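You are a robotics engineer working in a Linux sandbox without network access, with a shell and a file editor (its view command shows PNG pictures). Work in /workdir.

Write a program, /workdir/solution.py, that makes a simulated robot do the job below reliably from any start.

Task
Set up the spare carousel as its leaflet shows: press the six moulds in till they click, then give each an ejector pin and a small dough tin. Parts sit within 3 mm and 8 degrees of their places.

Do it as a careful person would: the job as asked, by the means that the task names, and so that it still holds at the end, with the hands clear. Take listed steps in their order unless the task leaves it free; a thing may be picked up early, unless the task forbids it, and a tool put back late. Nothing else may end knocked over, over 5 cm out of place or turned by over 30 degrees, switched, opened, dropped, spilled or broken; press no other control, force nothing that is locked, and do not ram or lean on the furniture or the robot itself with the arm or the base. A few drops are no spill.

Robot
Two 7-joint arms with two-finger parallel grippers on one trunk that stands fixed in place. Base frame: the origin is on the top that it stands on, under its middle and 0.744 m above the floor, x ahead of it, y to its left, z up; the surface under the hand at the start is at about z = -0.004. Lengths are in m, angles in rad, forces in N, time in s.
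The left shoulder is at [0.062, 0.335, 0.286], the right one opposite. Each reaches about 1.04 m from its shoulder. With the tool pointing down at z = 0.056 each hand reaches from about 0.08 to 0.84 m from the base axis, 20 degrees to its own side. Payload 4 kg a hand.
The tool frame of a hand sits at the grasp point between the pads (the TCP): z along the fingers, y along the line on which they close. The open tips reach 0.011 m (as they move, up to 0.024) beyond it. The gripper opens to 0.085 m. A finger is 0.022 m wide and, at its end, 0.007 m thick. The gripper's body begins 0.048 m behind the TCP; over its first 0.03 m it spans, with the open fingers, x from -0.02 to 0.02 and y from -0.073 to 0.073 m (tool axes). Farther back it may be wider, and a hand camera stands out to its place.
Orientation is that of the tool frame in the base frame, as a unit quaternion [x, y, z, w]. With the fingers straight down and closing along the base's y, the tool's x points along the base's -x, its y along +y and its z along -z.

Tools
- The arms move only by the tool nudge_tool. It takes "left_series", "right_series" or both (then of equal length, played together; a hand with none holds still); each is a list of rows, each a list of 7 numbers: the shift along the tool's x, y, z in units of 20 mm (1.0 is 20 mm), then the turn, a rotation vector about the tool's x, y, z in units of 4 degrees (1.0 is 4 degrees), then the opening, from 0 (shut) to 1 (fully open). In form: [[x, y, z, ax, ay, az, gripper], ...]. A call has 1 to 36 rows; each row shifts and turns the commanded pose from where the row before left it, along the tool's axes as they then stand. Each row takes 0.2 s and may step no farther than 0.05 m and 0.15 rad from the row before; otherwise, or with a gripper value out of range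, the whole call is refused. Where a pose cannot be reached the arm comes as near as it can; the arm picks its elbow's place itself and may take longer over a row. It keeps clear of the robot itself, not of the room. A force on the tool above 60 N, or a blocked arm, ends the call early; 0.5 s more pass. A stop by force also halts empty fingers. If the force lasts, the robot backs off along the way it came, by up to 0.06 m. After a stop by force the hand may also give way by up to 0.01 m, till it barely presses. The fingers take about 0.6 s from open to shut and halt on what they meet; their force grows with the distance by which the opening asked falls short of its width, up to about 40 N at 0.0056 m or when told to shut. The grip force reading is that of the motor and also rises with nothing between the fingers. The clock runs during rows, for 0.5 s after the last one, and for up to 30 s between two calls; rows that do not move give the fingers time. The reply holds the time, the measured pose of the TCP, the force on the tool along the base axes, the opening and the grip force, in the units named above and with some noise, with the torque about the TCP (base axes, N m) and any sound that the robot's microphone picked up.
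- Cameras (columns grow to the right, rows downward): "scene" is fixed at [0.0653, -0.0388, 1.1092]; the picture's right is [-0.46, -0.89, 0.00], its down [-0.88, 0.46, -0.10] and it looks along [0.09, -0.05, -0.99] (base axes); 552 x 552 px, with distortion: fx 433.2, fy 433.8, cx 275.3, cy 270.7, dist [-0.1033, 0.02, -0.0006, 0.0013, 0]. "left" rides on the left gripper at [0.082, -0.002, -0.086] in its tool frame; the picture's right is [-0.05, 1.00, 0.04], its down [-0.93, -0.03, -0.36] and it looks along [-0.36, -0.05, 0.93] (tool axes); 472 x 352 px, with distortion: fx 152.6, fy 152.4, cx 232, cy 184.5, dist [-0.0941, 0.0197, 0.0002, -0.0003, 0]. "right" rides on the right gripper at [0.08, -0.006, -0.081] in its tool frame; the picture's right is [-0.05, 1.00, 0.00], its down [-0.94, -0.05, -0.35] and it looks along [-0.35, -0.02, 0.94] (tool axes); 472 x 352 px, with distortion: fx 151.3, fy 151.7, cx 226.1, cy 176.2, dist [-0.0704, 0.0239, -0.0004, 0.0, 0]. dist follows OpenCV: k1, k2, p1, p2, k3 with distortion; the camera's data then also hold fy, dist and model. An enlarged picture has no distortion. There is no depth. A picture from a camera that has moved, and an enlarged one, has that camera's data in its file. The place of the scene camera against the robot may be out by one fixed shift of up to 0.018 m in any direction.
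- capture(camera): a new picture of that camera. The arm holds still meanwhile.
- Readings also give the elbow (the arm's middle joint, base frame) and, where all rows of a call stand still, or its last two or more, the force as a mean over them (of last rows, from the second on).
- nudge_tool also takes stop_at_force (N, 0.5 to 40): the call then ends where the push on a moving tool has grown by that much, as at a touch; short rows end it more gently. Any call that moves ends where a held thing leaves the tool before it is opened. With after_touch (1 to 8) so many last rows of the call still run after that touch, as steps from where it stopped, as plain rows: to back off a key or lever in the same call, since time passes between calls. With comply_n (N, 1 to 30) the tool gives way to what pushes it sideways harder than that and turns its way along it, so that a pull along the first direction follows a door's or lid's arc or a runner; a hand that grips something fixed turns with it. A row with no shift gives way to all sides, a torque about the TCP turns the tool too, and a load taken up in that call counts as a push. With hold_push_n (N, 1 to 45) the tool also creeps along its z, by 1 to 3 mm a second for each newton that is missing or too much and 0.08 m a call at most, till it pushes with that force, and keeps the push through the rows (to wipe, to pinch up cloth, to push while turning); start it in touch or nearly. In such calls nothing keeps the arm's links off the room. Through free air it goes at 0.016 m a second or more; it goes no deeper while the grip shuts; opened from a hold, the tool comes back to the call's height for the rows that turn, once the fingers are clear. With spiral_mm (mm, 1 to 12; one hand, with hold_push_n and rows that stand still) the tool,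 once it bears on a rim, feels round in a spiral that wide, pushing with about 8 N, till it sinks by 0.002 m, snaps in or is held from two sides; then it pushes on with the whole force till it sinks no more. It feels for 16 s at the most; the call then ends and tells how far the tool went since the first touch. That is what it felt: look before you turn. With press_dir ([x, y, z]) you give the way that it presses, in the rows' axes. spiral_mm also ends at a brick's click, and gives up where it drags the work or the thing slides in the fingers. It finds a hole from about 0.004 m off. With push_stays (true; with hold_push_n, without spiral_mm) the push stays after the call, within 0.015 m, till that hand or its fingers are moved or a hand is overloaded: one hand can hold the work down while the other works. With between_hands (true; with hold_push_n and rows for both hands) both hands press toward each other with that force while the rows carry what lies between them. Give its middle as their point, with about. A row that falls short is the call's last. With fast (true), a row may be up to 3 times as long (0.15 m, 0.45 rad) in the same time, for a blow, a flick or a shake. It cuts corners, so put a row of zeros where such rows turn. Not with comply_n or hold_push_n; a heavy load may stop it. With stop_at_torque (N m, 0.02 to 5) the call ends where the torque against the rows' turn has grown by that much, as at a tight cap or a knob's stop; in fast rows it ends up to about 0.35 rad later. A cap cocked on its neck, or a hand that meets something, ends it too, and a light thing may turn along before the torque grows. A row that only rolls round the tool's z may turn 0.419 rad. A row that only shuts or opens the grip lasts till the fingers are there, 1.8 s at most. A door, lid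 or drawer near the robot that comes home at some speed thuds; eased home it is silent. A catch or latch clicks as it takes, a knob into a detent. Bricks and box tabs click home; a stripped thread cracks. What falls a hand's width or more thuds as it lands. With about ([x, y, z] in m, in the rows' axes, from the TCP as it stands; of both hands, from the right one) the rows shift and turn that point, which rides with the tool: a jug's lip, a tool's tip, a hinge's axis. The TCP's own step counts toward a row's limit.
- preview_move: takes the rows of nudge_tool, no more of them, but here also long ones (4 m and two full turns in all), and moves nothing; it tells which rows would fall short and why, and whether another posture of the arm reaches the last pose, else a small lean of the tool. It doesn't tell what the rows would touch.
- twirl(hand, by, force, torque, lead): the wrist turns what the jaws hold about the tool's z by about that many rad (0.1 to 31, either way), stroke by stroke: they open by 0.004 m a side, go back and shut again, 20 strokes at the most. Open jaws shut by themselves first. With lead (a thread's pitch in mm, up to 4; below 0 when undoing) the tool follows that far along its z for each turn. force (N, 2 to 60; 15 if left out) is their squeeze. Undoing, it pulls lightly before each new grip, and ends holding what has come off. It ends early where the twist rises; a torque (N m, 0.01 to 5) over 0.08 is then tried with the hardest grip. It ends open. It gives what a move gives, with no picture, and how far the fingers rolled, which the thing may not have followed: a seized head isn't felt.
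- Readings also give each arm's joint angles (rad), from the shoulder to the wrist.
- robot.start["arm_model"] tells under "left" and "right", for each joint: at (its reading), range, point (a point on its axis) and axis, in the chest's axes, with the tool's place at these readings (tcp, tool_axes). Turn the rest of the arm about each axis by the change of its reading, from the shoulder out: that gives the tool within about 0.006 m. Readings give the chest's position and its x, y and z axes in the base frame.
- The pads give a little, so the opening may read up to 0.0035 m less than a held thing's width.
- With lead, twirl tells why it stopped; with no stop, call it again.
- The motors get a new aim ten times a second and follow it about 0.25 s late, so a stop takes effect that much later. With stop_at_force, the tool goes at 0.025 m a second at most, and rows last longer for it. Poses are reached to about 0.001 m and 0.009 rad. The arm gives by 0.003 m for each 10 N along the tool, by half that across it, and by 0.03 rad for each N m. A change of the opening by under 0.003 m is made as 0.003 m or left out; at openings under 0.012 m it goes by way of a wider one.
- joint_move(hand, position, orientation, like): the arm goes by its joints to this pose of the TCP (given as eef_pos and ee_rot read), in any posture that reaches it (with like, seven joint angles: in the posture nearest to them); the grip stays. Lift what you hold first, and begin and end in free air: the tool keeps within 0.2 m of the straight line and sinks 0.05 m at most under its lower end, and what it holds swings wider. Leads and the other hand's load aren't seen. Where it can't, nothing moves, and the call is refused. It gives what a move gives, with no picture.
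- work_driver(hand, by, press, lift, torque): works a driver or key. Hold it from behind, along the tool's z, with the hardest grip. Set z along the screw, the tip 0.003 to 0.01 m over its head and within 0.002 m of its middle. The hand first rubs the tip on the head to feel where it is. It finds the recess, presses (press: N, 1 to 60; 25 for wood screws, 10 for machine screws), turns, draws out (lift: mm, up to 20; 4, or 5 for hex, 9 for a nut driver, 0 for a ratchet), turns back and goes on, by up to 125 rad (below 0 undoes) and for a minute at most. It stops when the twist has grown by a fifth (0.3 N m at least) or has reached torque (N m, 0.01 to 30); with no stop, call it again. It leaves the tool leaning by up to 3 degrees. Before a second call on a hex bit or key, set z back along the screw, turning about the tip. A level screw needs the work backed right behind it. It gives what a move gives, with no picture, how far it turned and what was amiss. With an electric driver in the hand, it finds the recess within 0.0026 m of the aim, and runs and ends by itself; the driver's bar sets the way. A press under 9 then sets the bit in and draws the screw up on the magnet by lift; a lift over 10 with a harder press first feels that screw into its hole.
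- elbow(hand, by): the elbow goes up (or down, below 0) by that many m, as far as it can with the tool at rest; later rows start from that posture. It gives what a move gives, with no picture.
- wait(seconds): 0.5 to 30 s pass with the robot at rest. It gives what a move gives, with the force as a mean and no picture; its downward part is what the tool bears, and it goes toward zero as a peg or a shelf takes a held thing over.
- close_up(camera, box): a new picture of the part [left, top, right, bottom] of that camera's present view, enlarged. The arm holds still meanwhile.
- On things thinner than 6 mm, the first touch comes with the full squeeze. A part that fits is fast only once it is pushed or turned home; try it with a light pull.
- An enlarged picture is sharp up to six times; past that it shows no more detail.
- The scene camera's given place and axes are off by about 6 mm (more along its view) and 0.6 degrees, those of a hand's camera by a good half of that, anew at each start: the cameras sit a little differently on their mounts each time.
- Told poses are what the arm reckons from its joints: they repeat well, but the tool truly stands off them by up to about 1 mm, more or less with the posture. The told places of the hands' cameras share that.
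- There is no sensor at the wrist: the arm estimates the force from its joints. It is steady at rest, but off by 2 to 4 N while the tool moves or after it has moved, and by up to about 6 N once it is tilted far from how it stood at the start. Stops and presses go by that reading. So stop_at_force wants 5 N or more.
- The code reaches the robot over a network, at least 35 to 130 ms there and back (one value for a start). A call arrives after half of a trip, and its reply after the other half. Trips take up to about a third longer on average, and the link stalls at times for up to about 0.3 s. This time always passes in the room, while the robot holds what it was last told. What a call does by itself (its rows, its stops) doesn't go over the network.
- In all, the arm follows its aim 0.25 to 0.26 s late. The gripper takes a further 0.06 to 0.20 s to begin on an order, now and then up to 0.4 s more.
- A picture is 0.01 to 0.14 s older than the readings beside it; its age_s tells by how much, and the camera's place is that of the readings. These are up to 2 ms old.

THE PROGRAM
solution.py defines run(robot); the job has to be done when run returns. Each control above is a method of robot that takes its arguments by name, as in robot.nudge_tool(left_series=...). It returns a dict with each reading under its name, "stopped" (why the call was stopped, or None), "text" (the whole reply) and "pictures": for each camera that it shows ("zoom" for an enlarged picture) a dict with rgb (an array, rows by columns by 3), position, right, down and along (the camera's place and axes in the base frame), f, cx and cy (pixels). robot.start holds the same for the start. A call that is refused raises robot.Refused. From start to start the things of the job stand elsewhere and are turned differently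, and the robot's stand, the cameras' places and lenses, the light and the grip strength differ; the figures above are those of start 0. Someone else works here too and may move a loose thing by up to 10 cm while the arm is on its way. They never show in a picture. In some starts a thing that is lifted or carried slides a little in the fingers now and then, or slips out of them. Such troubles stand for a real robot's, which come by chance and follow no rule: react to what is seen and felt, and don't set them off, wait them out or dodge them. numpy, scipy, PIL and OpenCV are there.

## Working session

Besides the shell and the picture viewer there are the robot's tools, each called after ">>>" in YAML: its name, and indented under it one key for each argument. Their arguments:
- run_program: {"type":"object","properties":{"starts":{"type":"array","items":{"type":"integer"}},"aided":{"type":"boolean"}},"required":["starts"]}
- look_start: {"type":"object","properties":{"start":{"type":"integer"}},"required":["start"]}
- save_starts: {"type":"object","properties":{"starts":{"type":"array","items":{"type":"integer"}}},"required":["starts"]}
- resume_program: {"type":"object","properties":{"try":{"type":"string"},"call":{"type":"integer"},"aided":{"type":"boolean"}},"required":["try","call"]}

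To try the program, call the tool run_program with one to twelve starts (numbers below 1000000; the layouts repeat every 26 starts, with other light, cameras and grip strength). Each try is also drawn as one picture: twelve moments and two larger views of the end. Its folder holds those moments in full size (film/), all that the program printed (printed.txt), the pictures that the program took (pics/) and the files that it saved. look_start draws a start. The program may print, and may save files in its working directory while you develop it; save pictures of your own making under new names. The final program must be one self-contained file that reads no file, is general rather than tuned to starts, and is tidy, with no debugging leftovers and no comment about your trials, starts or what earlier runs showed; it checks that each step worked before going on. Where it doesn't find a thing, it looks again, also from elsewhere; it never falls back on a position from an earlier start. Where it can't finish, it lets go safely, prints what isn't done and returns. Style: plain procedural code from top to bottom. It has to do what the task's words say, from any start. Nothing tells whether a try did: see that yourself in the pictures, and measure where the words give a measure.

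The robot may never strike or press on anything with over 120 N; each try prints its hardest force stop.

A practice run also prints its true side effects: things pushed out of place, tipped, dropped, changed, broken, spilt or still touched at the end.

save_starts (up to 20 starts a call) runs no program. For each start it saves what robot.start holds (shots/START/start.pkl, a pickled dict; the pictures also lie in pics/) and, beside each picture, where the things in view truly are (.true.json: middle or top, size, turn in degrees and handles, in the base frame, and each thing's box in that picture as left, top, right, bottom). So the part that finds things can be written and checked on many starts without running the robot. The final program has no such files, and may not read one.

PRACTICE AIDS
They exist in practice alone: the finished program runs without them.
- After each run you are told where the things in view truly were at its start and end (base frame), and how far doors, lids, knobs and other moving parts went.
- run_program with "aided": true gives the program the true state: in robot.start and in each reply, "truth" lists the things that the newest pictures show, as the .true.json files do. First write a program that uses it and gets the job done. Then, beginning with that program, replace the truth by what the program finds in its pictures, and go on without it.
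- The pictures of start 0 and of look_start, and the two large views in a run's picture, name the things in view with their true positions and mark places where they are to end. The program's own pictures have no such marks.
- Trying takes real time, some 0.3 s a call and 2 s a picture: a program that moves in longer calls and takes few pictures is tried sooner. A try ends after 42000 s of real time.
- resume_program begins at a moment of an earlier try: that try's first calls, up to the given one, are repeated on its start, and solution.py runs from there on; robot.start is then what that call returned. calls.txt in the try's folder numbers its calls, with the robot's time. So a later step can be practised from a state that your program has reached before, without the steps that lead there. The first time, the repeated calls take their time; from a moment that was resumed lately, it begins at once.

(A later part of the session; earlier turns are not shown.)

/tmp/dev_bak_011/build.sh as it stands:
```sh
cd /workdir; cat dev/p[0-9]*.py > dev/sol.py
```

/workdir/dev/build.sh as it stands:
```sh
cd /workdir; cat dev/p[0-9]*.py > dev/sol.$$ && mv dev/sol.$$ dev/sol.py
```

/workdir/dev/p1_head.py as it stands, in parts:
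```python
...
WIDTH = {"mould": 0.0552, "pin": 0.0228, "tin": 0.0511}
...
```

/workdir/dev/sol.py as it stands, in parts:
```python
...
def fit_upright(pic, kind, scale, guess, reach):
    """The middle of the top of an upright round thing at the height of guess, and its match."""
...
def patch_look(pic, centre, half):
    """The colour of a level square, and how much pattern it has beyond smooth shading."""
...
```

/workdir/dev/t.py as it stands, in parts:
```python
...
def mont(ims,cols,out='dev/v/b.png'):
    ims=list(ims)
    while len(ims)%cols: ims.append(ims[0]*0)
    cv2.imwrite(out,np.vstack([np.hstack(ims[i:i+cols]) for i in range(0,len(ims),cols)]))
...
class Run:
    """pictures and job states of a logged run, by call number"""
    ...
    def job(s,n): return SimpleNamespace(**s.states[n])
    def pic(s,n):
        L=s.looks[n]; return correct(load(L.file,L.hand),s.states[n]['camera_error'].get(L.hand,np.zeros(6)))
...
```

>>> run_program:
  starts: [209,211,213,214,216,217,218,220]

```text
start 209: the program ran to its end; ended at 1194 s after 609 calls; force stops 0; side effects: none; picture: runs/025_start209/film.png
truly, at the start (base frame, m): steel ejector pin middle [0.181, 0.031, 0.015], turned -91.0 degrees; small dough tin middle [0.295, -0.384, 0.008], turned -163.0 degrees; steel ejector pin middle [0.379, 0.243, 0.015], turned -105.0 degrees; small dough tin middle [0.328, -0.45, 0.008], turned 6.0 degrees; steel ejector pin middle [0.451, 0.018, 0.015], turned -75.0 degrees; small dough tin middle [0.363, -0.348, 0.008], turned 5.0 degrees; steel ejector pin middle [0.165, -0.24, 0.015], turned 77.0 degrees; small dough tin middle [0.423, -0.429, 0.008], turned 53.0 degrees; steel ejector pin middle [0.259, -0.2, 0.015],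 turned -122.0 degrees; small dough tin middle [0.462, -0.311, 0.008], turned -118.0 degrees; steel ejector pin middle [0.106, 0.197, 0.015], turned 79.0 degrees; small dough tin middle [0.505, -0.398, 0.008], turned -75.0 degrees; small nylon mould middle [0.116, -0.036, 0.013], turned -157.0 degrees; small nylon mould middle [0.129, 0.088, 0.013], turned -66.0 degrees; small nylon mould middle [0.206, -0.035, 0.013], turned -142.0 degrees; small nylon mould middle [0.217, 0.267, 0.013], turned 30.0 degrees
truly, at the end (base frame, m): small dough tin middle [0.365, -0.169, 0.067], turned -135.0 degrees; steel ejector pin middle [0.425, -0.034, 0.039], turned 53.0 degrees; small dough tin middle [0.347, 0.001, 0.067], turned 75.0 degrees; small dough tin middle [0.277, -0.049, 0.067], turned 17.0 degrees; small dough tin middle [0.286, -0.135, 0.067], turned 114.0 degrees; small dough tin middle [0.435, -0.119, 0.067], turned -107.0 degrees; steel ejector pin middle [0.435, -0.12, 0.039], turned 118.0 degrees; small dough tin middle [0.426, -0.034, 0.067], turned -25.0 degrees; small nylon mould middle [0.347, 0.001, 0.052], turned -136.0 degrees; small nylon mould middle [0.365, -0.17, 0.052], turned -116.0 degrees; small nylon mould middle [0.287, -0.135, 0.052], turned -102.0 degrees; small nylon mould middle [0.426, -0.034, 0.052], turned -14.0 degrees; small nylon mould middle [0.278, -0.05, 0.052], turned -128.0 degrees; small nylon mould middle [0.435, -0.119, 0.052], turned -177.0 degrees; push bar middle [0.132, 0.592, 0.016], turned -82.0 degrees; bar rest middle [0.132, 0.592, 0.003], turned -82.0 degrees
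82 r nudge n10 d[ 0.4  0.2 18.3] g50.3 {'stop_at_force': 5} -> [ 0.286  -0.1359  0.0915] F[0.7, 0.2, -0.3] op 52.8/17 q3 -0.03 
   #603 1183 r nudge n2 d[0. 0. 0.] g62.3  -> [ 0.2859 -0.1358  0.0915] F[1.1, 0.4, -0.6] op 62.9/0 q3 -0.02 
   #604 1184 r nudge n3 d[  0.    0.2 -43. ] g62.3  -> [ 0.2861 -0.1361  0.1349] F[1.2, 0.6, -0.4] op 62.9/0 q3 -0.03 
   #605 1186 r nudge n3 d[-11.8   0.1 -56.3] g62.3  -> [ 0.2768 -0.1435  0.1913] F[1.9, -0.1, -0.2] op 62.9/0 q3 -0.04 
   #606 look
SEATED tin [0.05 0.25 0.  ] 0.78
   #607 1188 r jm [ 0.3629 -0.3377  0.2464] q [-0.05  0.06 -0.02  2.01  0.    1.07 -0.01] -> [ 0.3631 -0.3381  0.2466] F[0.5, 0.2, 0.1] op 62.9/0 q3 0.02 
   #608 1191 r jm [ 0.2844 -0.5408  0.3068] q [-0.77  0.02 -0.01  1.85  0.    1.28 -0.  ] -> [ 0.2841 -0.5413  0.3068] F[1.5, 1.3, -0.3] op 62.9/0 q3 0.38 
   #609 1194 r jm [ 0.0863 -0.6289  0.37  ] q [-1.48 -0.03 -0.    1.69 -0.    1.48 -0.  ] -> [ 0.0859 -0.6292  0.3705] F[0.9, 0.2, -0.5] op 62.9/0 q3 0.08 
END #609
=========================================================================================================================================================================================================================================================================================================================================================================================================================================================================================================================================================================================================================================================================================================================================================================================================================================================================================================================================================================================================================================================================================================================================================================================================================================================================================================================================================================================================================================================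===================================================================================================

start 211: the program ran to its end; ended at 680 s after 448 calls; force stops 0; side effects: none; picture: runs/025_start211/film.png
truly, at the start (base frame, m): steel ejector pin middle [0.079, -0.593, 0.018], turned -45.0 degrees; small dough tin middle [0.25, -0.851, 0.011], turned -152.0 degrees; steel ejector pin middle [0.543, -0.546, 0.018], turned 131.0 degrees; small dough tin middle [0.219, -0.942, 0.011], turned -99.0 degrees; steel ejector pin middle [0.163, -0.637, 0.018], turned 167.0 degrees; small dough tin middle [0.362, -0.908, 0.011], turned 37.0 degrees; steel ejector pin middle [0.146, -0.405, 0.018], turned 76.0 degrees; small dough tin middle [0.305, -0.954, 0.011], turned 176.0 degrees; steel ejector pin middle [0.17, -0.698, 0.018], turned -24.0 degrees; small dough tin middle [0.45, -0.934, 0.011], turned 70.0 degrees; steel ejector pin middle [0.547, -0.691, 0.018], turned -77.0 degrees; small dough tin middle [0.367, -1.028, 0.011], turned -50.0 degrees; small nylon mould middle [0.245, -0.416, 0.016], turned -77.0 degrees; small nylon mould middle [0.249, -0.311, 0.016], turned 97.0 degrees; small nylon mould middle [0.382, -0.414, 0.016], turned -84.0 degrees; small nylon mould middle [0.357, -0.315, 0.016], turned -99.0 degrees
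truly, at the end (base frame, m): small dough tin middle [0.47, -0.607, 0.073], turned -112.0 degrees; steel ejector pin middle [0.389, -0.571, 0.044], turned -146.0 degrees; small dough tin middle [0.316, -0.624, 0.073], turned -70.0 degrees; steel ejector pin middle [0.471, -0.608, 0.044], turned -168.0 degrees; small dough tin middle [0.325, -0.714, 0.073], turned 37.0 degrees; steel ejector pin middle [0.326, -0.715, 0.044], turned 52.0 degrees; small dough tin middle [0.388, -0.571, 0.073], turned -123.0 degrees; steel ejector pin middle [0.481, -0.697, 0.044], turned 11.0 degrees; small dough tin middle [0.408, -0.75, 0.073], turned 79.0 degrees; steel ejector pin middle [0.316, -0.625, 0.044], turned 62.0 degrees; small dough tin middle [0.481, -0.697, 0.073], turned -19.0 degrees; small nylon mould middle [0.389, -0.571, 0.057], turned -87.0 degrees; small nylon mould middle [0.326, -0.714, 0.057], turned 29.0 degrees; small nylon mould middle [0.316, -0.625, 0.057], turned -125.0 degrees; small nylon mould middle [0.408, -0.75, 0.057], turned -138.0 degrees; small nylon mould middle [0.471, -0.608, 0.057], turned 126.0 degrees
.5, 0.6, -0.6] op 55.6/18 q3 0.01 
   #441 670 r nudge n3 d[-3.1 -0.4 15.7] g52.9  -> [ 0.4796 -0.695   0.1167] F[-0.5, 1.1, 1.0] op 55.6/18 q3 0.01 
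   #442 673 r nudge n10 d[-4.   0.2 18.4] g52.9 {'stop_at_force': 5} -> [ 0.4796 -0.6953  0.0982] F[-1.1, 0.7, 2.1] op 55.6/18 q3 0.01 
   #443 674 r nudge n2 d[0. 0. 0.] g64.9  -> [ 0.4796 -0.6953  0.0981] F[-1.1, 0.9, 1.8] op 64.7/0 q3 0.01 
   #444 675 r nudge n3 d[  8.9   0.1 -42.1] g64.9  -> [ 0.4794 -0.695   0.1407] F[0.6, -0.3, -1.1] op 64.7/0 q3 0.02 
   #445 676 r nudge n4 d[-20.9   0.3 -58.1] g64.9  -> [ 0.4542 -0.6749  0.1937] F[1.1, -0.2, -1.7] op 64.7/0 q3 0.02 
   #446 look
SEATED tin [-0.75  0.35  0.  ] 0.69
   #447 679 r jm [ 0.0863 -0.6289  0.37  ] q [-1.48 -0.03 -0.    1.69 -0.    1.48 -0.  ] -> [ 0.0864 -0.6284  0.3702] F[-0.5, 0.4, -0.3] op 64.7/0 q3 0.13 
   #448 680 r jm [ 0.0863 -0.6289  0.37  ] q [-1.48 -0.03 -0.    1.69 -0.    1.48 -0.  ] -> [ 0.0864 -0.6289  0.3707] F[-0.6, 0.1, 0.3] op 64.7/0 q3 0.13 
END #448
============================================================================================================================================================================================================================================================================================================================================================================================================================================================================================================================================================================================================================================================================================================================================================================================================================================================================================================================================================================================================================================================================================================================================================================================================================================================================================================================================================================================================================================================================================================================================================

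start 213: the program ran to its end; ended at 890 s after 534 calls; force stops 0; side effects: none; picture: runs/025_start213/film.png
truly, at the start (base frame, m): steel ejector pin middle [0.053, 0.083, 0.013], turned 157.0 degrees; small dough tin middle [0.26, -0.303, 0.006], turned 95.0 degrees; steel ejector pin middle [0.065, -0.102, 0.013], turned 70.0 degrees; small dough tin middle [0.22, -0.398, 0.006], turned -117.0 degrees; steel ejector pin middle [0.167, 0.075, 0.013], turned -68.0 degrees; small dough tin middle [0.305, -0.35, 0.006], turned -105.0 degrees; steel ejector pin middle [0.435, 0.101, 0.013], turned 165.0 degrees; small dough tin middle [0.302, -0.429, 0.006], turned 60.0 degrees; steel ejector pin middle [0.119, -0.013, 0.013], turned 144.0 degrees; small dough tin middle [0.387, -0.348, 0.006], turned 47.0 degrees; steel ejector pin middle [0.151, -0.097, 0.013], turned 83.0 degrees; small dough tin middle [0.374, -0.445, 0.006], turned -117.0 degrees; small nylon mould middle [0.135, -0.171, 0.011], turned 125.0 degrees; small nylon mould middle [0.097, 0.168, 0.011], turned 39.0 degrees; small nylon mould middle [0.291, 0.108, 0.011], turned -80.0 degrees; small nylon mould middle [0.236, 0.225, 0.011], turned -92.0 degrees
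truly, at the end (base frame, m): steel ejector pin middle [0.317, -0.23, 0.037], turned 150.0 degrees; small dough tin middle [0.39, -0.102, 0.064], turned 126.0 degrees; small dough tin middle [0.243, -0.187, 0.064], turned -95.0 degrees; small dough tin middle [0.316, -0.061, 0.064], turned -45.0 degrees; small dough tin middle [0.39, -0.188, 0.064], turned 99.0 degrees; small dough tin middle [0.316, -0.23, 0.064], turned 68.0 degrees; small dough tin middle [0.243, -0.103, 0.064], turned -47.0 degrees; small nylon mould middle [0.243, -0.188, 0.049], turned 93.0 degrees; small nylon mould middle [0.39, -0.103, 0.049], turned 49.0 degrees; small nylon mould middle [0.317, -0.06, 0.049], turned -90.0 degrees; small nylon mould middle [0.317, -0.23, 0.049], turned -143.0 degrees; small nylon mould middle [0.243, -0.103, 0.049], turned 42.0 degrees; small nylon mould middle [0.39, -0.188, 0.049], turned -105.0 degrees; steel nozzle middle [0.222, 0.666, 0.022], turned -58.0 degrees; steel nozzle middle [0.273, 0.699, 0.022], turned -58.0 degrees; push bar middle [0.219, 0.508, 0.014], turned -77.0 degrees
 op 51.7/18 q3 -0.00 
   #527 877 l nudge n9 d[-3.7  0.1 17.2] g49.6 {'stop_at_force': 5} -> [ 0.2417 -0.186   0.0895] F[1.4, 0.2, 1.8] op 51.7/18 q3 0.01 
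   #528 878 l nudge n2 d[0. 0. 0.] g61.6  -> [ 0.2417 -0.186   0.0894] F[1.4, 0.3, 1.9] op 61.5/0 q3 0.01 
   #529 879 l nudge n3 d[  9.   -0.1 -42. ] g61.6  -> [ 0.242  -0.1862  0.1322] F[-0.4, 0.7, -0.8] op 61.5/0 q3 0.01 
   #530 881 l nudge n4 d[-21.2  -0.7 -56.9] g61.6  -> [ 0.2316 -0.1556  0.1834] F[0.7, 0.7, -0.7] op 61.5/0 q3 -0.01 
   #531 look
SEATED tin [-0.5  0.6  0. ] 0.73
   #532 884 l jm [0.4911 0.1852 0.2525] q [ 0.32  0.3  -0.    1.69  0.01  1.01 -0.01] -> [0.4915 0.1851 0.252 ] F[0.9, 1.5, 0.1] op 61.5/0 q3 0.01 
   #533 887 l jm [0.38   0.5397 0.3151] q [-0.58  0.13 -0.    1.69  0.    1.25 -0.01] -> [0.3799 0.5398 0.3142] F[2.2, -1.3, 0.5] op 61.5/0 q3 0.07 
   #534 890 l jm [0.0863 0.6289 0.37  ] q [-1.48 -0.03 -0.    1.69 -0.    1.48  0.  ] -> [0.086  0.629  0.3692] F[2.3, 1.4, 0.1] op 61.5/0 q3 0.03 
END #534
============================================================================================================================================================================================================================================================================================================================================================================================================================================================================================================================================================================================================================================================================================================================================================================================================================================================================================================================================================================================================================================================================================================================================================================================================================================================================================================================================================================================================================================================================================================================================================

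start 214: the program ran to its end; ended at 1010 s after 578 calls; force stops 0; side effects: none; picture: runs/025_start214/film.png
truly, at the start (base frame, m): steel ejector pin middle [0.145, 0.038, 0.013], turned -155.0 degrees; small dough tin middle [0.27, -0.382, 0.006], turned 69.0 degrees; steel ejector pin middle [0.469, -0.036, 0.013], turned 175.0 degrees; small dough tin middle [0.21, -0.458, 0.006], turned -157.0 degrees; steel ejector pin middle [0.208, -0.036, 0.013], turned -74.0 degrees; small dough tin middle [0.338, -0.385, 0.006], turned -33.0 degrees; steel ejector pin middle [0.222, 0.195, 0.013], turned 64.0 degrees; small dough tin middle [0.286, -0.467, 0.006], turned 140.0 degrees; steel ejector pin middle [0.436, -0.279, 0.013], turned 66.0 degrees; small dough tin middle [0.406, -0.4, 0.006], turned 77.0 degrees; steel ejector pin middle [0.225, -0.128, 0.013], turned 18.0 degrees; small dough tin middle [0.382, -0.516, 0.006], turned 3.0 degrees; small nylon mould middle [0.155, -0.155, 0.011], turned -140.0 degrees; small nylon mould middle [0.24, 0.122, 0.011], turned -82.0 degrees; small nylon mould middle [0.331, 0.089, 0.011], turned 176.0 degrees; small nylon mould middle [0.326, 0.208, 0.011], turned -66.0 degrees
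truly, at the end (base frame, m): steel ejector pin middle [0.447, -0.181, 0.037], turned -100.0 degrees; small dough tin middle [0.377, -0.229, 0.064], turned 78.0 degrees; small dough tin middle [0.361, -0.061, 0.064], turned -118.0 degrees; small dough tin middle [0.438, -0.096, 0.064], turned -44.0 degrees; steel ejector pin middle [0.301, -0.194, 0.037], turned 31.0 degrees; small dough tin middle [0.292, -0.111, 0.064], turned -149.0 degrees; small dough tin middle [0.3, -0.195, 0.064], turned 117.0 degrees; small dough tin middle [0.446, -0.181, 0.064], turned 53.0 degrees; small nylon mould middle [0.3, -0.195, 0.049], turned -137.0 degrees; small nylon mould middle [0.439, -0.096, 0.049], turned -125.0 degrees; small nylon mould middle [0.362, -0.061, 0.049], turned -45.0 degrees; small nylon mould middle [0.447, -0.181, 0.049], turned -96.0 degrees; small nylon mould middle [0.292, -0.11, 0.049], turned -141.0 degrees; small nylon mould middle [0.378, -0.23, 0.049], turned 153.0 degrees; push bar middle [0.167, 0.559, 0.013], turned -116.0 degrees; bar rest middle [0.167, 0.559, 0.0], turned -116.0 degrees
udge n9 d[ 3.7 -0.1 16.4] g49.6 {'stop_at_force': 5} -> [ 0.3645 -0.0606  0.0894] F[-0.9, 0.1, -3.5] op 52.9/17 q3 -0.01 
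   #572 1000 r nudge n2 d[0. 0. 0.] g61.6  -> [ 0.3645 -0.0606  0.0893] F[-0.9, 0.3, -3.2] op 61.6/0 q3 -0.01 
   #573 1001 r nudge n3 d[ -8.8  -0.1 -42.1] g61.6  -> [ 0.3647 -0.0606  0.1327] F[-1.7, -0.8, -2.0] op 61.6/0 q3 -0.00 
   #574 1002 r nudge n3 d[ -2.5  -0.3 -56.5] g61.6  -> [ 0.3737 -0.0608  0.1883] F[-3.5, 0.4, -0.8] op 61.6/0 q3 0.00 
   #575 look
SEATED tin [ 0.  -0.3  0. ] 0.78
   #576 1005 r jm [ 0.4454 -0.3361  0.257 ] q [-0.08  0.31  0.    1.66 -0.09  1.28 -0.37] -> [ 0.4456 -0.3368  0.2576] F[-1.1, 0.2, -3.0] op 61.6/0 q3 0.01 
   #577 1007 r jm [ 0.3152 -0.5652  0.318 ] q [-0.78  0.14  0.    1.67 -0.04  1.38 -0.19] -> [ 0.3147 -0.5661  0.3183] F[-1.9, 1.3, -4.2] op 61.6/0 q3 0.00 
   #578 1010 r jm [ 0.0863 -0.6289  0.37  ] q [-1.48 -0.03 -0.    1.69 -0.    1.48 -0.  ] -> [ 0.086  -0.6285  0.3702] F[-1.6, 1.8, -2.1] op 61.6/0 q3 0.08 
END #578
============================================================================================================================================================================================================================================================================================================================================================================================================================================================================================================================================================================================================================================================================================================================================================================================================================================================================================================================================================================================================================================================================================================================================================================================================================================================================================================================================================================================================================================================================================================================================================

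start 216: the program ran to its end; ended at 1018 s after 579 calls; force stops 0; side effects: none; picture: runs/025_start216/film.png
truly, at the start (base frame, m): steel ejector pin middle [0.325, 0.065, 0.017], turned 97.0 degrees; small dough tin middle [0.213, -0.476, 0.012], turned 8.0 degrees; steel ejector pin middle [0.286, -0.095, 0.017], turned -82.0 degrees; steel ejector pin middle [0.586, -0.047, 0.017], turned 147.0 degrees; small dough tin middle [0.261, -0.533, 0.012], turned 160.0 degrees; steel ejector pin middle [0.195, -0.312, 0.017], turned -171.0 degrees; small dough tin middle [0.23, -0.613, 0.012], turned 112.0 degrees; steel ejector pin middle [0.271, 0.142, 0.017], turned -95.0 degrees; small dough tin middle [0.364, -0.524, 0.012], turned 175.0 degrees; steel ejector pin middle [0.527, -0.059, 0.017], turned 74.0 degrees; small dough tin middle [0.332, -0.634, 0.012], turned -117.0 degrees; small nylon mould middle [0.093, -0.225, 0.016], turned -171.0 degrees; small nylon mould middle [0.272, 0.017, 0.016], turned -95.0 degrees; small nylon mould middle [0.208, -0.232, 0.016], turned -129.0 degrees; small nylon mould middle [0.359, 0.019, 0.016], turned -99.0 degrees; small nylon mould middle [0.459, -0.087, 0.016], turned -89.0 degrees
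truly, at the end (base frame, m): steel ejector pin middle [0.277, -0.285, 0.04], turned 60.0 degrees; small dough tin middle [0.277, -0.285, 0.065], turned 59.0 degrees; steel ejector pin middle [0.277, -0.365, 0.04], turned -102.0 degrees; small dough tin middle [0.414, -0.288, 0.065], turned -95.0 degrees; steel ejector pin middle [0.415, -0.287, 0.04], turned -31.0 degrees; small dough tin middle [0.276, -0.365, 0.065], turned -161.0 degrees; small dough tin middle [0.346, -0.247, 0.065], turned -168.0 degrees; steel ejector pin middle [0.346, -0.247, 0.04], turned -110.0 degrees; small dough tin middle [0.413, -0.366, 0.065], turned -164.0 degrees; steel ejector pin middle [0.344, -0.405, 0.04], turned 35.0 degrees; small dough tin middle [0.344, -0.405, 0.065], turned -77.0 degrees; small nylon mould middle [0.276, -0.365, 0.051], turned -120.0 degrees; small nylon mould middle [0.413, -0.367, 0.051], turned 180.0 degrees; small nylon mould middle [0.277, -0.286, 0.051], turned -143.0 degrees; small nylon mould middle [0.414, -0.287, 0.051], turned -149.0 degrees; small nylon mould middle [0.344, -0.405, 0.051], turned -130.0 degrees
.3, -0.9] op 48.4/17 q3 -0.03 
   #572 1006 r nudge n2 d[ 1.8  0.3 11. ] g46.0  -> [ 0.2812 -0.2854  0.1068] F[0.7, -0.1, -0.8] op 48.4/16 q3 -0.03 
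   #573 1008 r nudge n9 d[ 3.8 -0.6 15.9] g46.0 {'stop_at_force': 5} -> [ 0.2812 -0.2839  0.0903] F[0.8, 0.7, 0.6] op 48.4/17 q3 -0.02 
   #574 1009 r nudge n2 d[0. 0. 0.] g58.0  -> [ 0.2812 -0.2839  0.0902] F[0.7, 0.5, 0.4] op 58.4/0 q3 -0.02 
   #575 1010 r nudge n3 d[ -9.2   0.1 -42. ] g58.0  -> [ 0.281  -0.284   0.1331] F[0.7, 0.7, -1.2] op 58.4/0 q3 -0.03 
   #576 1012 r nudge n3 d[ -2.5   0.8 -56.7] g58.0  -> [ 0.2901 -0.283   0.1893] F[1.5, 0.9, -0.2] op 58.4/0 q3 -0.03 
   #577 look
SEATED tin [0.   0.45 0.  ] 0.79
   #578 1015 r jm [ 0.2858 -0.4996  0.2735] q [-0.66  0.06 -0.02  1.92  0.    1.27 -0.01] -> [ 0.2862 -0.4994  0.2736] F[1.2, 1.2, -0.3] op 58.4/0 q3 0.12 
   #579 1018 r jm [ 0.0863 -0.6289  0.37  ] q [-1.48 -0.03 -0.    1.69 -0.    1.48 -0.  ] -> [ 0.086  -0.6287  0.3698] F[0.8, 0.3, -0.4] op 58.4/0 q3 0.14 
END #579
============================================================================================================================================================================================================================================================================================================================================================================================================================================================================================================================================================================================================================================================================================================================================================================================================================================================================================================================================================================================================================================================================================================================================================================================================================================================================================================================================================================================================================================================================================================================================================

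start 217: the program ran to its end; ended at 861 s after 527 calls; force stops 0; side effects: none; picture: runs/025_start217/film.png
truly, at the start (base frame, m): steel ejector pin middle [0.379, 0.253, 0.01], turned 49.0 degrees; small dough tin middle [0.102, -0.112, 0.004], turned 176.0 degrees; steel ejector pin middle [0.49, 0.087, 0.01], turned 127.0 degrees; small dough tin middle [0.095, -0.183, 0.004], turned 141.0 degrees; steel ejector pin middle [0.16, 0.105, 0.01], turned -173.0 degrees; small dough tin middle [0.166, -0.108, 0.004], turned -81.0 degrees; steel ejector pin middle [0.132, 0.186, 0.01], turned 39.0 degrees; small dough tin middle [0.165, -0.184, 0.004], turned 100.0 degrees; steel ejector pin middle [0.217, 0.028, 0.01], turned -95.0 degrees; small dough tin middle [0.271, -0.122, 0.004], turned 145.0 degrees; steel ejector pin middle [0.427, -0.094, 0.01], turned 23.0 degrees; small dough tin middle [0.269, -0.21, 0.004], turned -43.0 degrees; small nylon mould middle [0.269, 0.306, 0.008], turned 140.0 degrees; small nylon mould middle [0.262, 0.407, 0.008], turned 163.0 degrees; small nylon mould middle [0.69, 0.247, 0.008], turned 155.0 degrees; small nylon mould middle [0.373, 0.433, 0.008], turned 77.0 degrees
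truly, at the end (base frame, m): steel ejector pin middle [0.34, -0.045, 0.034], turned 5.0 degrees; small dough tin middle [0.277, 0.009, 0.061], turned -165.0 degrees; small dough tin middle [0.418, -0.017, 0.061], turned 90.0 degrees; steel ejector pin middle [0.435, 0.064, 0.034], turned -145.0 degrees; small dough tin middle [0.371, 0.118, 0.061], turned -100.0 degrees; steel ejector pin middle [0.293, 0.091, 0.034], turned 68.0 degrees; small dough tin middle [0.34, -0.044, 0.061], turned 101.0 degrees; steel ejector pin middle [0.277, 0.009, 0.034], turned -161.0 degrees; small dough tin middle [0.293, 0.09, 0.061], turned -165.0 degrees; small dough tin middle [0.434, 0.064, 0.061], turned -25.0 degrees; small nylon mould middle [0.293, 0.091, 0.046], turned 104.0 degrees; small nylon mould middle [0.434, 0.064, 0.046], turned 103.0 degrees; small nylon mould middle [0.371, 0.118, 0.046], turned 53.0 degrees; small nylon mould middle [0.277, 0.009, 0.046], turned 4.0 degrees; small nylon mould middle [0.419, -0.017, 0.046], turned -167.0 degrees; small nylon mould middle [0.34, -0.045, 0.046], turned -121.0 degrees
 
   #520 849 l nudge n2 d[0. 0. 0.] g60.5  -> [ 0.4222 -0.0198  0.086 ] F[-0.3, 1.7, -0.9] op 60.9/0 q3 0.02 
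   #521 850 l nudge n3 d[ -9.   -0.1 -42.1] g60.5  -> [ 0.422  -0.0192  0.1296] F[0.5, -1.0, -0.2] op 60.9/0 q3 0.02 
   #522 852 l nudge n3 d[ -3.    0.3 -56.4] g60.5  -> [ 0.4283 -0.0257  0.1853] F[1.9, 0.7, -2.4] op 60.9/0 q3 0.01 
   #523 look
SEATED tin [-0.35 -0.05  0.  ] 0.81
   #524 854 l jm [0.5143 0.3226 0.2703] q [ 0.02  0.48  0.01  1.36 -0.01  1.44 -0.04] -> [0.5142 0.3235 0.2706] F[2.0, 3.2, -0.1] op 60.9/0 q3 0.02 
   #525 857 l jm [0.3435 0.5851 0.3324] q [-0.73  0.22  0.    1.52 -0.01  1.46 -0.02] -> [0.3429 0.5853 0.3322] F[0.7, 2.7, 0.2] op 60.9/0 q3 0.02 
   #526 860 l jm [0.0863 0.6289 0.37  ] q [-1.48 -0.03 -0.    1.69 -0.    1.48  0.  ] -> [0.0863 0.6285 0.3704] F[4.2, 1.0, -1.0] op 60.9/0 q3 0.17 
   #527 861 l jm [0.0863 0.6289 0.37  ] q [-1.48 -0.03 -0.    1.69 -0.    1.48  0.  ] -> [0.0867 0.6285 0.3702] F[3.5, 0.9, -0.9] op 60.9/0 q3 0.18 
END #527
============================================================================================================================================================================================================================================================================================================================================================================================================================================================================================================================================================================================================================================================================================================================================================================================================================================================================================================================================================================================================================================================================================================================================================================================================================================================================================================================================================================================================================================================================================================================================================

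start 218: the program ran to its end; ended at 2043 s after 518 calls; force stops 0; side effects: none; picture: runs/025_start218/film.png
truly, at the start (base frame, m): steel ejector pin middle [0.125, -0.11, 0.015], turned -86.0 degrees; small dough tin middle [0.181, -0.391, 0.008], turned 29.0 degrees; steel ejector pin middle [0.209, 0.012, 0.015], turned -82.0 degrees; small dough tin middle [0.2, -0.475, 0.008], turned 68.0 degrees; steel ejector pin middle [0.155, -0.248, 0.015], turned -136.0 degrees; small dough tin middle [0.28, -0.363, 0.008], turned 100.0 degrees; steel ejector pin middle [0.446, 0.188, 0.015], turned -10.0 degrees; small dough tin middle [0.284, -0.465, 0.008], turned 146.0 degrees; steel ejector pin middle [0.164, -0.172, 0.015], turned -69.0 degrees; small dough tin middle [0.386, -0.34, 0.008], turned 12.0 degrees; steel ejector pin middle [0.472, 0.131, 0.015], turned -84.0 degrees; small dough tin middle [0.406, -0.417, 0.008], turned 95.0 degrees; small nylon mould middle [0.192, 0.125, 0.013], turned 159.0 degrees; small nylon mould middle [0.066, 0.138, 0.013], turned -6.0 degrees; small nylon mould middle [0.297, 0.038, 0.013], turned -99.0 degrees; small nylon mould middle [0.297, 0.169, 0.013], turned -18.0 degrees
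truly, at the end (base frame, m): steel ejector pin middle [0.125, -0.11, 0.015], turned -86.0 degrees; small dough tin middle [0.181, -0.391, 0.008], turned 29.0 degrees; steel ejector pin middle [0.209, 0.012, 0.015], turned -82.0 degrees; small dough tin middle [0.2, -0.475, 0.008], turned 68.0 degrees; steel ejector pin middle [0.155, -0.248, 0.015], turned -136.0 degrees; small dough tin middle [0.28, -0.363, 0.008], turned 100.0 degrees; steel ejector pin middle [0.237, -0.173, 0.04], turned -54.0 degrees; small dough tin middle [0.284, -0.465, 0.008], turned 146.0 degrees; steel ejector pin middle [0.164, -0.172, 0.015], turned -69.0 degrees; small dough tin middle [0.386, -0.34, 0.008], turned 12.0 degrees; steel ejector pin middle [0.472, 0.131, 0.015], turned -84.0 degrees; small dough tin middle [0.237, -0.173, 0.069], turned 155.0 degrees; small nylon mould middle [0.192, 0.125, 0.013], turned 159.0 degrees; small nylon mould middle [0.066, 0.138, 0.013], turned -6.0 degrees; small nylon mould middle [0.297, 0.038, 0.013], turned -99.0 degrees; small nylon mould middle [0.297, 0.169, 0.013], turned -18.0 degrees
 n2 d[0. 0. 0.] g63.3  -> [ 0.2369 -0.1732  0.0925] F[-1.6, -2.3, 0.5] op 63.5/0 q3 -0.04 
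   #513 2033 r nudge n3 d[ -0.1  -0.1 -43. ] g63.3  -> [ 0.236  -0.1731  0.1358] F[0.2, -2.2, -3.4] op 63.5/0 q3 -0.05 
   #514 2034 r nudge n3 d[-12.    0.3 -57.1] g63.3  -> [ 0.2272 -0.1814  0.1933] F[-0.7, -3.5, -0.3] op 63.5/0 q3 -0.06 
   #515 look
SEATED tin [ 0.2  -0.45  0.  ] 0.75
   #516 2037 r jm [ 0.3213 -0.3333  0.2466] q [-0.06 -0.04 -0.04  2.1  -0.    1.07 -0.01] -> [ 0.3215 -0.3338  0.2467] F[-1.0, -1.9, -1.8] op 63.5/0 q3 0.07 
   #517 2040 r jm [ 0.2706 -0.5252  0.3064] q [-0.77 -0.03 -0.02  1.9  -0.    1.28 -0.01] -> [ 0.2705 -0.5256  0.3067] F[0.1, -1.2, -0.4] op 63.5/0 q3 0.16 
   #518 2043 r jm [ 0.0863 -0.6289  0.37  ] q [-1.48 -0.03 -0.    1.69 -0.    1.48 -0.  ] -> [ 0.0862 -0.6288  0.3702] F[0.4, -2.1, -2.2] op 63.5/0 q3 0.28 
Not done: 5 of the six seats lack their mould.
Not done: 5 of the six seats lack their pin.
Not done: 5 of the six seats lack their tin.
END #518
====================================================================================================================================================================================================================================================================================================================================================================================================================================================================================================================================================================================================================================================================================================================================================================================================================================================================================================================================================================================================================================================================================================================================================================================================================================================================================================================================================================================================================================================================================================================================================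========

start 220: the program ran to its end; ended at 798 s after 507 calls; force stops 0; side effects: none; picture: runs/025_start220/film.png
truly, at the start (base frame, m): steel ejector pin middle [0.155, -0.154, 0.014], turned -94.0 degrees; small dough tin middle [0.112, -0.5, 0.009], turned -90.0 degrees; steel ejector pin middle [0.153, -0.247, 0.014], turned 16.0 degrees; small dough tin middle [0.108, -0.57, 0.009], turned -177.0 degrees; steel ejector pin middle [0.091, -0.103, 0.014], turned 175.0 degrees; small dough tin middle [0.203, -0.511, 0.009], turned 136.0 degrees; steel ejector pin middle [0.162, -0.198, 0.014], turned 51.0 degrees; small dough tin middle [0.154, -0.613, 0.009], turned 107.0 degrees; steel ejector pin middle [0.386, -0.175, 0.014], turned -165.0 degrees; small dough tin middle [0.258, -0.547, 0.009], turned 148.0 degrees; steel ejector pin middle [0.501, 0.046, 0.014], turned 66.0 degrees; small dough tin middle [0.241, -0.632, 0.009], turned -99.0 degrees; small nylon mould middle [0.222, -0.025, 0.012], turned -94.0 degrees; small nylon mould middle [0.37, 0.081, 0.012], turned -94.0 degrees; small nylon mould middle [0.302, 0.03, 0.012], turned -20.0 degrees; small nylon mould middle [0.141, 0.098, 0.012], turned 132.0 degrees
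truly, at the end (base frame, m): small dough tin middle [0.225, -0.311, 0.062], turned -3.0 degrees; small dough tin middle [0.29, -0.356, 0.062], turned -109.0 degrees; small dough tin middle [0.361, -0.322, 0.063], turned 177.0 degrees; small dough tin middle [0.368, -0.244, 0.062], turned -19.0 degrees; small nylon mould middle [0.368, -0.243, 0.048], turned -135.0 degrees; small nylon mould middle [0.232, -0.232, 0.048], turned -114.0 degrees; small nylon mould middle [0.362, -0.322, 0.048], turned -33.0 degrees; small nylon mould middle [0.303, -0.198, 0.048], turned 83.0 degrees; small nylon mould middle [0.29, -0.356, 0.048], turned 115.0 degrees; small nylon mould middle [0.225, -0.311, 0.048], turned -97.0 degrees; steel nozzle middle [0.262, 0.584, 0.026], turned -85.0 degrees; steel nozzle middle [0.324, 0.59, 0.026], turned -85.0 degrees; nozzle rack middle [0.324, 0.59, 0.013], turned -85.0 degrees; steel nozzle middle [0.386, 0.596, 0.026], turned -85.0 degrees; dark baking tray middle [0.178, -0.554, 0.002], turned -106.0 degrees; push bar middle [0.276, 0.396, 0.016], turned -84.0 degrees
 0.2, 0.4] op 48.8/18 q3 -0.04 
   #500 786 r nudge n2 d[ 4.2  0.9 11.2] g46.2  -> [ 0.231  -0.3086  0.1035] F[0.1, 0.1, 1.0] op 48.8/18 q3 -0.03 
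   #501 789 r nudge n8 d[ 5.6  0.1 13.5] g46.2 {'stop_at_force': 5} -> [ 0.2307 -0.3092  0.089 ] F[-0.9, -0.7, 1.1] op 48.8/18 q3 -0.03 
   #502 790 r nudge n2 d[0. 0. 0.] g58.2  -> [ 0.2312 -0.3093  0.0891] F[-1.1, 0.0, 1.0] op 58.0/0 q3 -0.03 
   #503 791 r nudge n3 d[-16.1  -0.3 -39.9] g58.2  -> [ 0.2308 -0.3094  0.1321] F[-0.1, 1.6, 0.6] op 58.0/0 q3 -0.04 
   #504 792 r nudge n3 d[  5.7  -0.7 -58.1] g58.2  -> [ 0.2567 -0.2993  0.1838] F[-1.1, -1.0, -0.3] op 58.0/0 q3 -0.05 
   #505 look
SEATED tin [ 0.95 -0.2   0.  ] 0.80
   #506 795 r jm [ 0.2709 -0.4933  0.2666] q [-0.65  0.1  -0.03  1.92  0.03  1.32  0.04] -> [ 0.2708 -0.4935  0.2667] F[0.0, 1.6, 0.5] op 58.0/0 q3 0.03 
   #507 798 r jm [ 0.0863 -0.6289  0.37  ] q [-1.48 -0.03 -0.    1.69 -0.    1.48 -0.  ] -> [ 0.0864 -0.6285  0.3697] F[-0.2, -0.2, 0.5] op 58.0/0 q3 0.11 
END #507
============================================================================================================================================================================================================================================================================================================================================================================================================================================================================================================================================================================================================================================================================================================================================================================================================================================================================================================================================================================================================================================================================================================================================================================================================================================================================================================================================================================================================================================================================================================================================================
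```

```bash
cd /workdir && python3 dev/ev2.py 025 | cut -c1-420; sed -n '/^REST #309/,/^SEARCH #317/p' runs/024_start30/printed.txt | cut -c1-260
```

```text
== 025_start209
  #280 pin R 379,241,34 s3 t-0 l-0 c0: TF S#290 (0.55 345,358,8 z0.94)
  #301 pin L 442,258,-3 z-1.00 sN t-42 l140 c0: rest 476,225 t50 z0.01 S#316 (0.42 481,259,10 z0.25)
  #323 pin L 480,259,8 z0.25 s0 t30 l-45 c2: NOT SEATED #343 pin [-1.35 -4.15  0.  ] 0.16 PF S#343 COUNTED #350 pin 0
  #350 pin L 258,-198,34 s2 t-0 l-0 c0: SLIP#360 TF S#360 (0.50 314,-232,-4 z-1.00)
  #367 pin R 314,-231,-3 z-1.00 sN t-38 l140 c2: rest 308,125 t40 z-0.23 S#388 (0.43 338,126,8 z0.25)
  #395 pin R 338,125,8 z0.25 s2 t37 l-39 c1: NOT SEATED #415 pin [ 0.35 -0.05  0.  ] 0.22 PF S#415 COUNTED #422 pin 2
  #566 tin R 328,-449,17 s1 t-0 l-0 c0: SLIP#583
  #586 tin R 422,-428,17 s3 t-0 l-0 c0: END #609
== 025_start211
  #427 tin R 368,-1027,20 s5 t12 l12 c0: END #448
== 025_start213
  #159 mould R 235,223,27 s5 t-0 l-0 c0: gone TF S#166
  #513 tin L 220,-398,14 s3 t12 l12 c0: END #534
== 025_start214
  #182 mould R 330,89,28 s4 t-0 l-0 c0: SLIP#193 TF S#193 (0.63 231,122,-6 z-1.00)
  #200 mould R 230,122,-5 z-1.00 sN t-29 l150 c0: rest 519,-395 t60 z-0.02 S#218 (0.45 524,-368,21 z0.02)
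  #554 tin R 210,-459,15 s1 t-12 l-12 c0: END #578
== 025_start216
  #356 pin R 586,-46,34 s5 t-0 l-0 c0: gone TF S#363 (0.36 650,-35,12 z0.26)
  #370 pin R 649,-34,11 z0.26 sN t-5 l70 c1: TF
  #382 pin L 649,-32,11 z0.27 sN t-4 l70 c1: rest 394,-85 t-10 z0.18 S#406 (0.55 392,-74,12 z0.25)
  #558 tin R 214,-477,19 s2 t-12 l-12 c0: END #579
== 025_start217
  #155 mould L 373,432,25 s3 t-0 l-0 c0: gone TF S#163
  #504 tin L 96,-182,12 s5 t-12 l-12 c0: END #527
== 025_start218
  #136 mould R 370,69,30 s0 t-0 l-0 c0: gone TF S#143
  #150 mould R 297,37,30 s0 t-0 l-0 c0: gone TF S#157
  #164 mould R 193,124,30 s4 t-0 l-0 c0: gone TF S#168
  #175 mould R 296,37,30 s5 t-0 l-0 c0: gone TF S#179 (0.56 297,38,31 z1.00)
  #186 mould R 370,68,30 s0 t-0 l-0 c0: gone TF S#193 (0.58 297,38,30 z1.00)
  #200 mould R 193,124,30 s1 t-0 l-0 c0: gone TF S#204 (0.54 193,125,31 z1.00)
  #211 mould R 297,169,30 s1 t-0 l-0 c0: gone TF S#218
  #225 mould R 297,169,30 s1 t-0 l-0 c0: gone TF S#229 (0.57 193,125,31 z1.00)
  #236 mould R 66,138,30 s1 t-0 l-0 c0: gone TF S#241
  #248 mould R 66,138,30 s1 t-0 l-0 c0: gone TF S#252 (0.56 66,138,31 z1.00)
  #260 mould L 30,-129,30 s2 t-0 l-0 c0: gone TF S#272
  #307 mould NONE:  S#307 (0.58 370,69,30 z1.00)
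  #314 mould NONE:  S#314 (0.58 297,169,30 z1.00)
  #320 mould NONE:  S#320 (0.24 189,-71,21 z-0.25)
  #327 mould NONE:  S#327 (0.60 66,138,30 z1.00)
  #338 mould NONE:  S#338 (0.56 67,138,31 z1.00)
  #344 mould NONE:  S#344 (0.47 371,69,31 z1.00)
  #350 mould NONE:  S#350 (0.29 463,365,-22 z-0.09)
  #360 mould NONE:  S#360 (0.19 247,-29,4 z0.42)
  #366 mould NONE:  S#366 (0.28 129,444,4 z0.27)
  #373 mould NONE:  S#373 (0.24 107,-376,-21 z0.38)
  #381 mould NONE:  S#381 (0.23 529,-168,-3 z-0.03)
  #393 mould NONE:  S#393 (0.21 472,343,32 z0.24)
  #403 mould NONE:  S#403 (0.25 420,-473,-17 z0.02)
  #411 mould NONE:  S#411 (0.30 657,150,-37 z-0.35)
  #420 mould NONE:  S#420 (0.19 565,-308,37 z0.10)
  #429 mould NONE:  S#429 (0.22 406,-445,-18 z0.10)
  #436 mould NONE:  S#436 (0.36 187,-733,-32 z-0.30)
  #443 mould NONE:  S#443 (0.33 436,-694,22 z0.27)
  #449 mould NONE:  S#449 (0.27 760,-457,-24 z0.40)
  #455 mould NONE:  S#455 (0.35 635,-671,-11 z0.28)
  #461 mould NONE:  S#461 (0.31 198,-899,-36 z0.32)
  #467 mould NONE:  S#467 (0.30 533,-776,11 z0.06)
  #473 mould NONE:  STAGE FAILED mould
  #496 tin R 406,-416,17 s2 t-0 l-0 c0: TRAVEL FAILED #506 right [ 0.2059 -0.1989  0.1258] Not done: 5 of the six seats lack their mould. Not done: 5 of the six seats lack their pin. Not done: 5 of the six seats lack their tin. END #518
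== 025_start220
  #485 tin R 111,-501,16 s3 t-22 l-22 c0: END #507
REST #309 [0.5399 0.3455 0.0325] tilt 60 axis [ 0.86 -0.51 -0.01]
   #310 619 l jm [0.438  0.289  0.1797] q [-0.31  0.3   0.    2.13 -0.76  0.8  -1.12] -> [0.438  0.2887 0.1798] F[2.0, 0.3, -2.3] op 57.2/45 q3 0.02 
   #311 625 l jm [0.5204 0.5803 0.3159] q [-0.54  0.09  0.    2.22  0.57 -0.14 -1.12] -> [0.5198 0.5804 0.3156] F[2.1, 0.8, -1.2] op 56.7/45 q3 0.00 
  !! REFUSED left jm [0.44   0.3423 0.37  ] q [-0.78 -0.12 -0.    2.3   1.9  -1.08 -1.12] it found no way there; nothing moved
   #313 628 l jm [0.5375 0.4902 0.3997] q [-0.66 -0.01  0.    2.26  1.23 -0.61 -1.12] -> [0.5373 0.49   0.3997] F[2.4, 1.8, -0.7] op 56.7/45 q3 -0.11 
   #314 631 l jm [0.44   0.3423 0.37  ] q [-0.78 -0.12 -0.    2.3   1.9  -1.08 -1.12] -> [0.4395 0.3424 0.3696] F[1.8, 0.7, -0.4] op 56.7/45 q3 -0.01 
   #315 633 l jm [0.5399 0.3455 0.1245] q [-0.54  0.75  0.    2.38  1.07 -1.04 -0.01] -> [0.5119 0.3437 0.2975] F[3.6, -0.1, 1.1] op 44.7/0 q3 -0.02 ['heard: thud', 'stopped (left hand): the held thing left the tool; the commanded pose is now the measured one'
TRAVEL FAILED #315 left [0.5399 0.3455 0.1245]
   #316 634 l nudge n2 d[0. 0. 0.] g75.0  -> [0.5118 0.3436 0.2976] F[3.6, -0.1, 1.0] op 74.9/0 q3 -0.02 
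   #317 636 l nudge n5 d[ 79.6   0.  -46.2] g75.0  -> [0.5118 0.3436 0.3903] F[2.2, 0.0, -2.4] op 74.9/0 q3 -0.01 
SEARCH #317 mould [0.5118 0.3436 0.3903]
```

```bash
cd /workdir/dev && cat > q.py <<'EOF'
from t import *
R=Run('025_start218')
ims=[]
for n,top in ((142,(.370,.069,.030)),(156,(.297,.037,.03)),(167,(.193,.124,.03)),(217,(.297,.169,.03))):
    n=min(R.looks,key=lambda k:abs(k-n)); pic=R.pic(n); job=R.job(n)
    t,s=fit_upright(pic,'mould',job.scale,np.array(top),0.018); print(n,R.looks[n].line,t,s,patch_look(pic,t,0.24*WIDTH['mould']),np.median(pic.rgb,(0,1)))
    ims.append(pic.rgb[:,:,::-1])
mont(ims,2,'v/b.png')
EOF
python3 q.py; grep -n "is_grey\|right_colour" p*.py | grep -v "^pf\|^pl\|^pn\|^prof"
```

```text
142   AGAIN GONE [0.3702 0.0688 0.03  ] 0.6196786545935108 (array([97., 81., 59.], dtype=float32), np.float64(0.23315474522707763)) [125. 108.  88.]
156   AGAIN GONE [0.2967 0.0371 0.03  ] 0.6435783163681107 (array([113.,  95.,  68.], dtype=float32), np.float64(0.26013039546349426)) [132. 115.  95.]
167   AGAIN GONE [0.1928 0.1244 0.03  ] 0.6204259251908584 (array([88., 74., 54.], dtype=float32), np.float64(0.24471014337547994)) [147. 130. 111.]
217   AGAIN GONE [0.2977 0.1686 0.03  ] 0.5904659669065914 (array([95., 80., 58.], dtype=float32), np.float64(0.28741975718799934)) [128. 112.  93.]
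p2_vision.py:261:def is_grey(colours):
p2_vision.py:265:def right_colour(pic, kind, top, slack=1.0):
p2_vision.py:272:    return is_grey(colour) and (kind == "mould" or pattern < 0.04 * slack and slack * colour.mean() > 0.9 * ground)
p2_vision.py:278:    grey = np.mean([is_grey(sample(pic.rgb, project(pic, core[None]))) for pic in pics])
p2_vision.py:297:            if in_view(pic, around(guess, WIDTH[kind] / 2)).all() and right_colour(pic, kind, guess)]
p5_survey.py:137:    if share > (0.3 if kind == "pin" else 0.4) and right_colour(picture, kind, top, 1.8):
```

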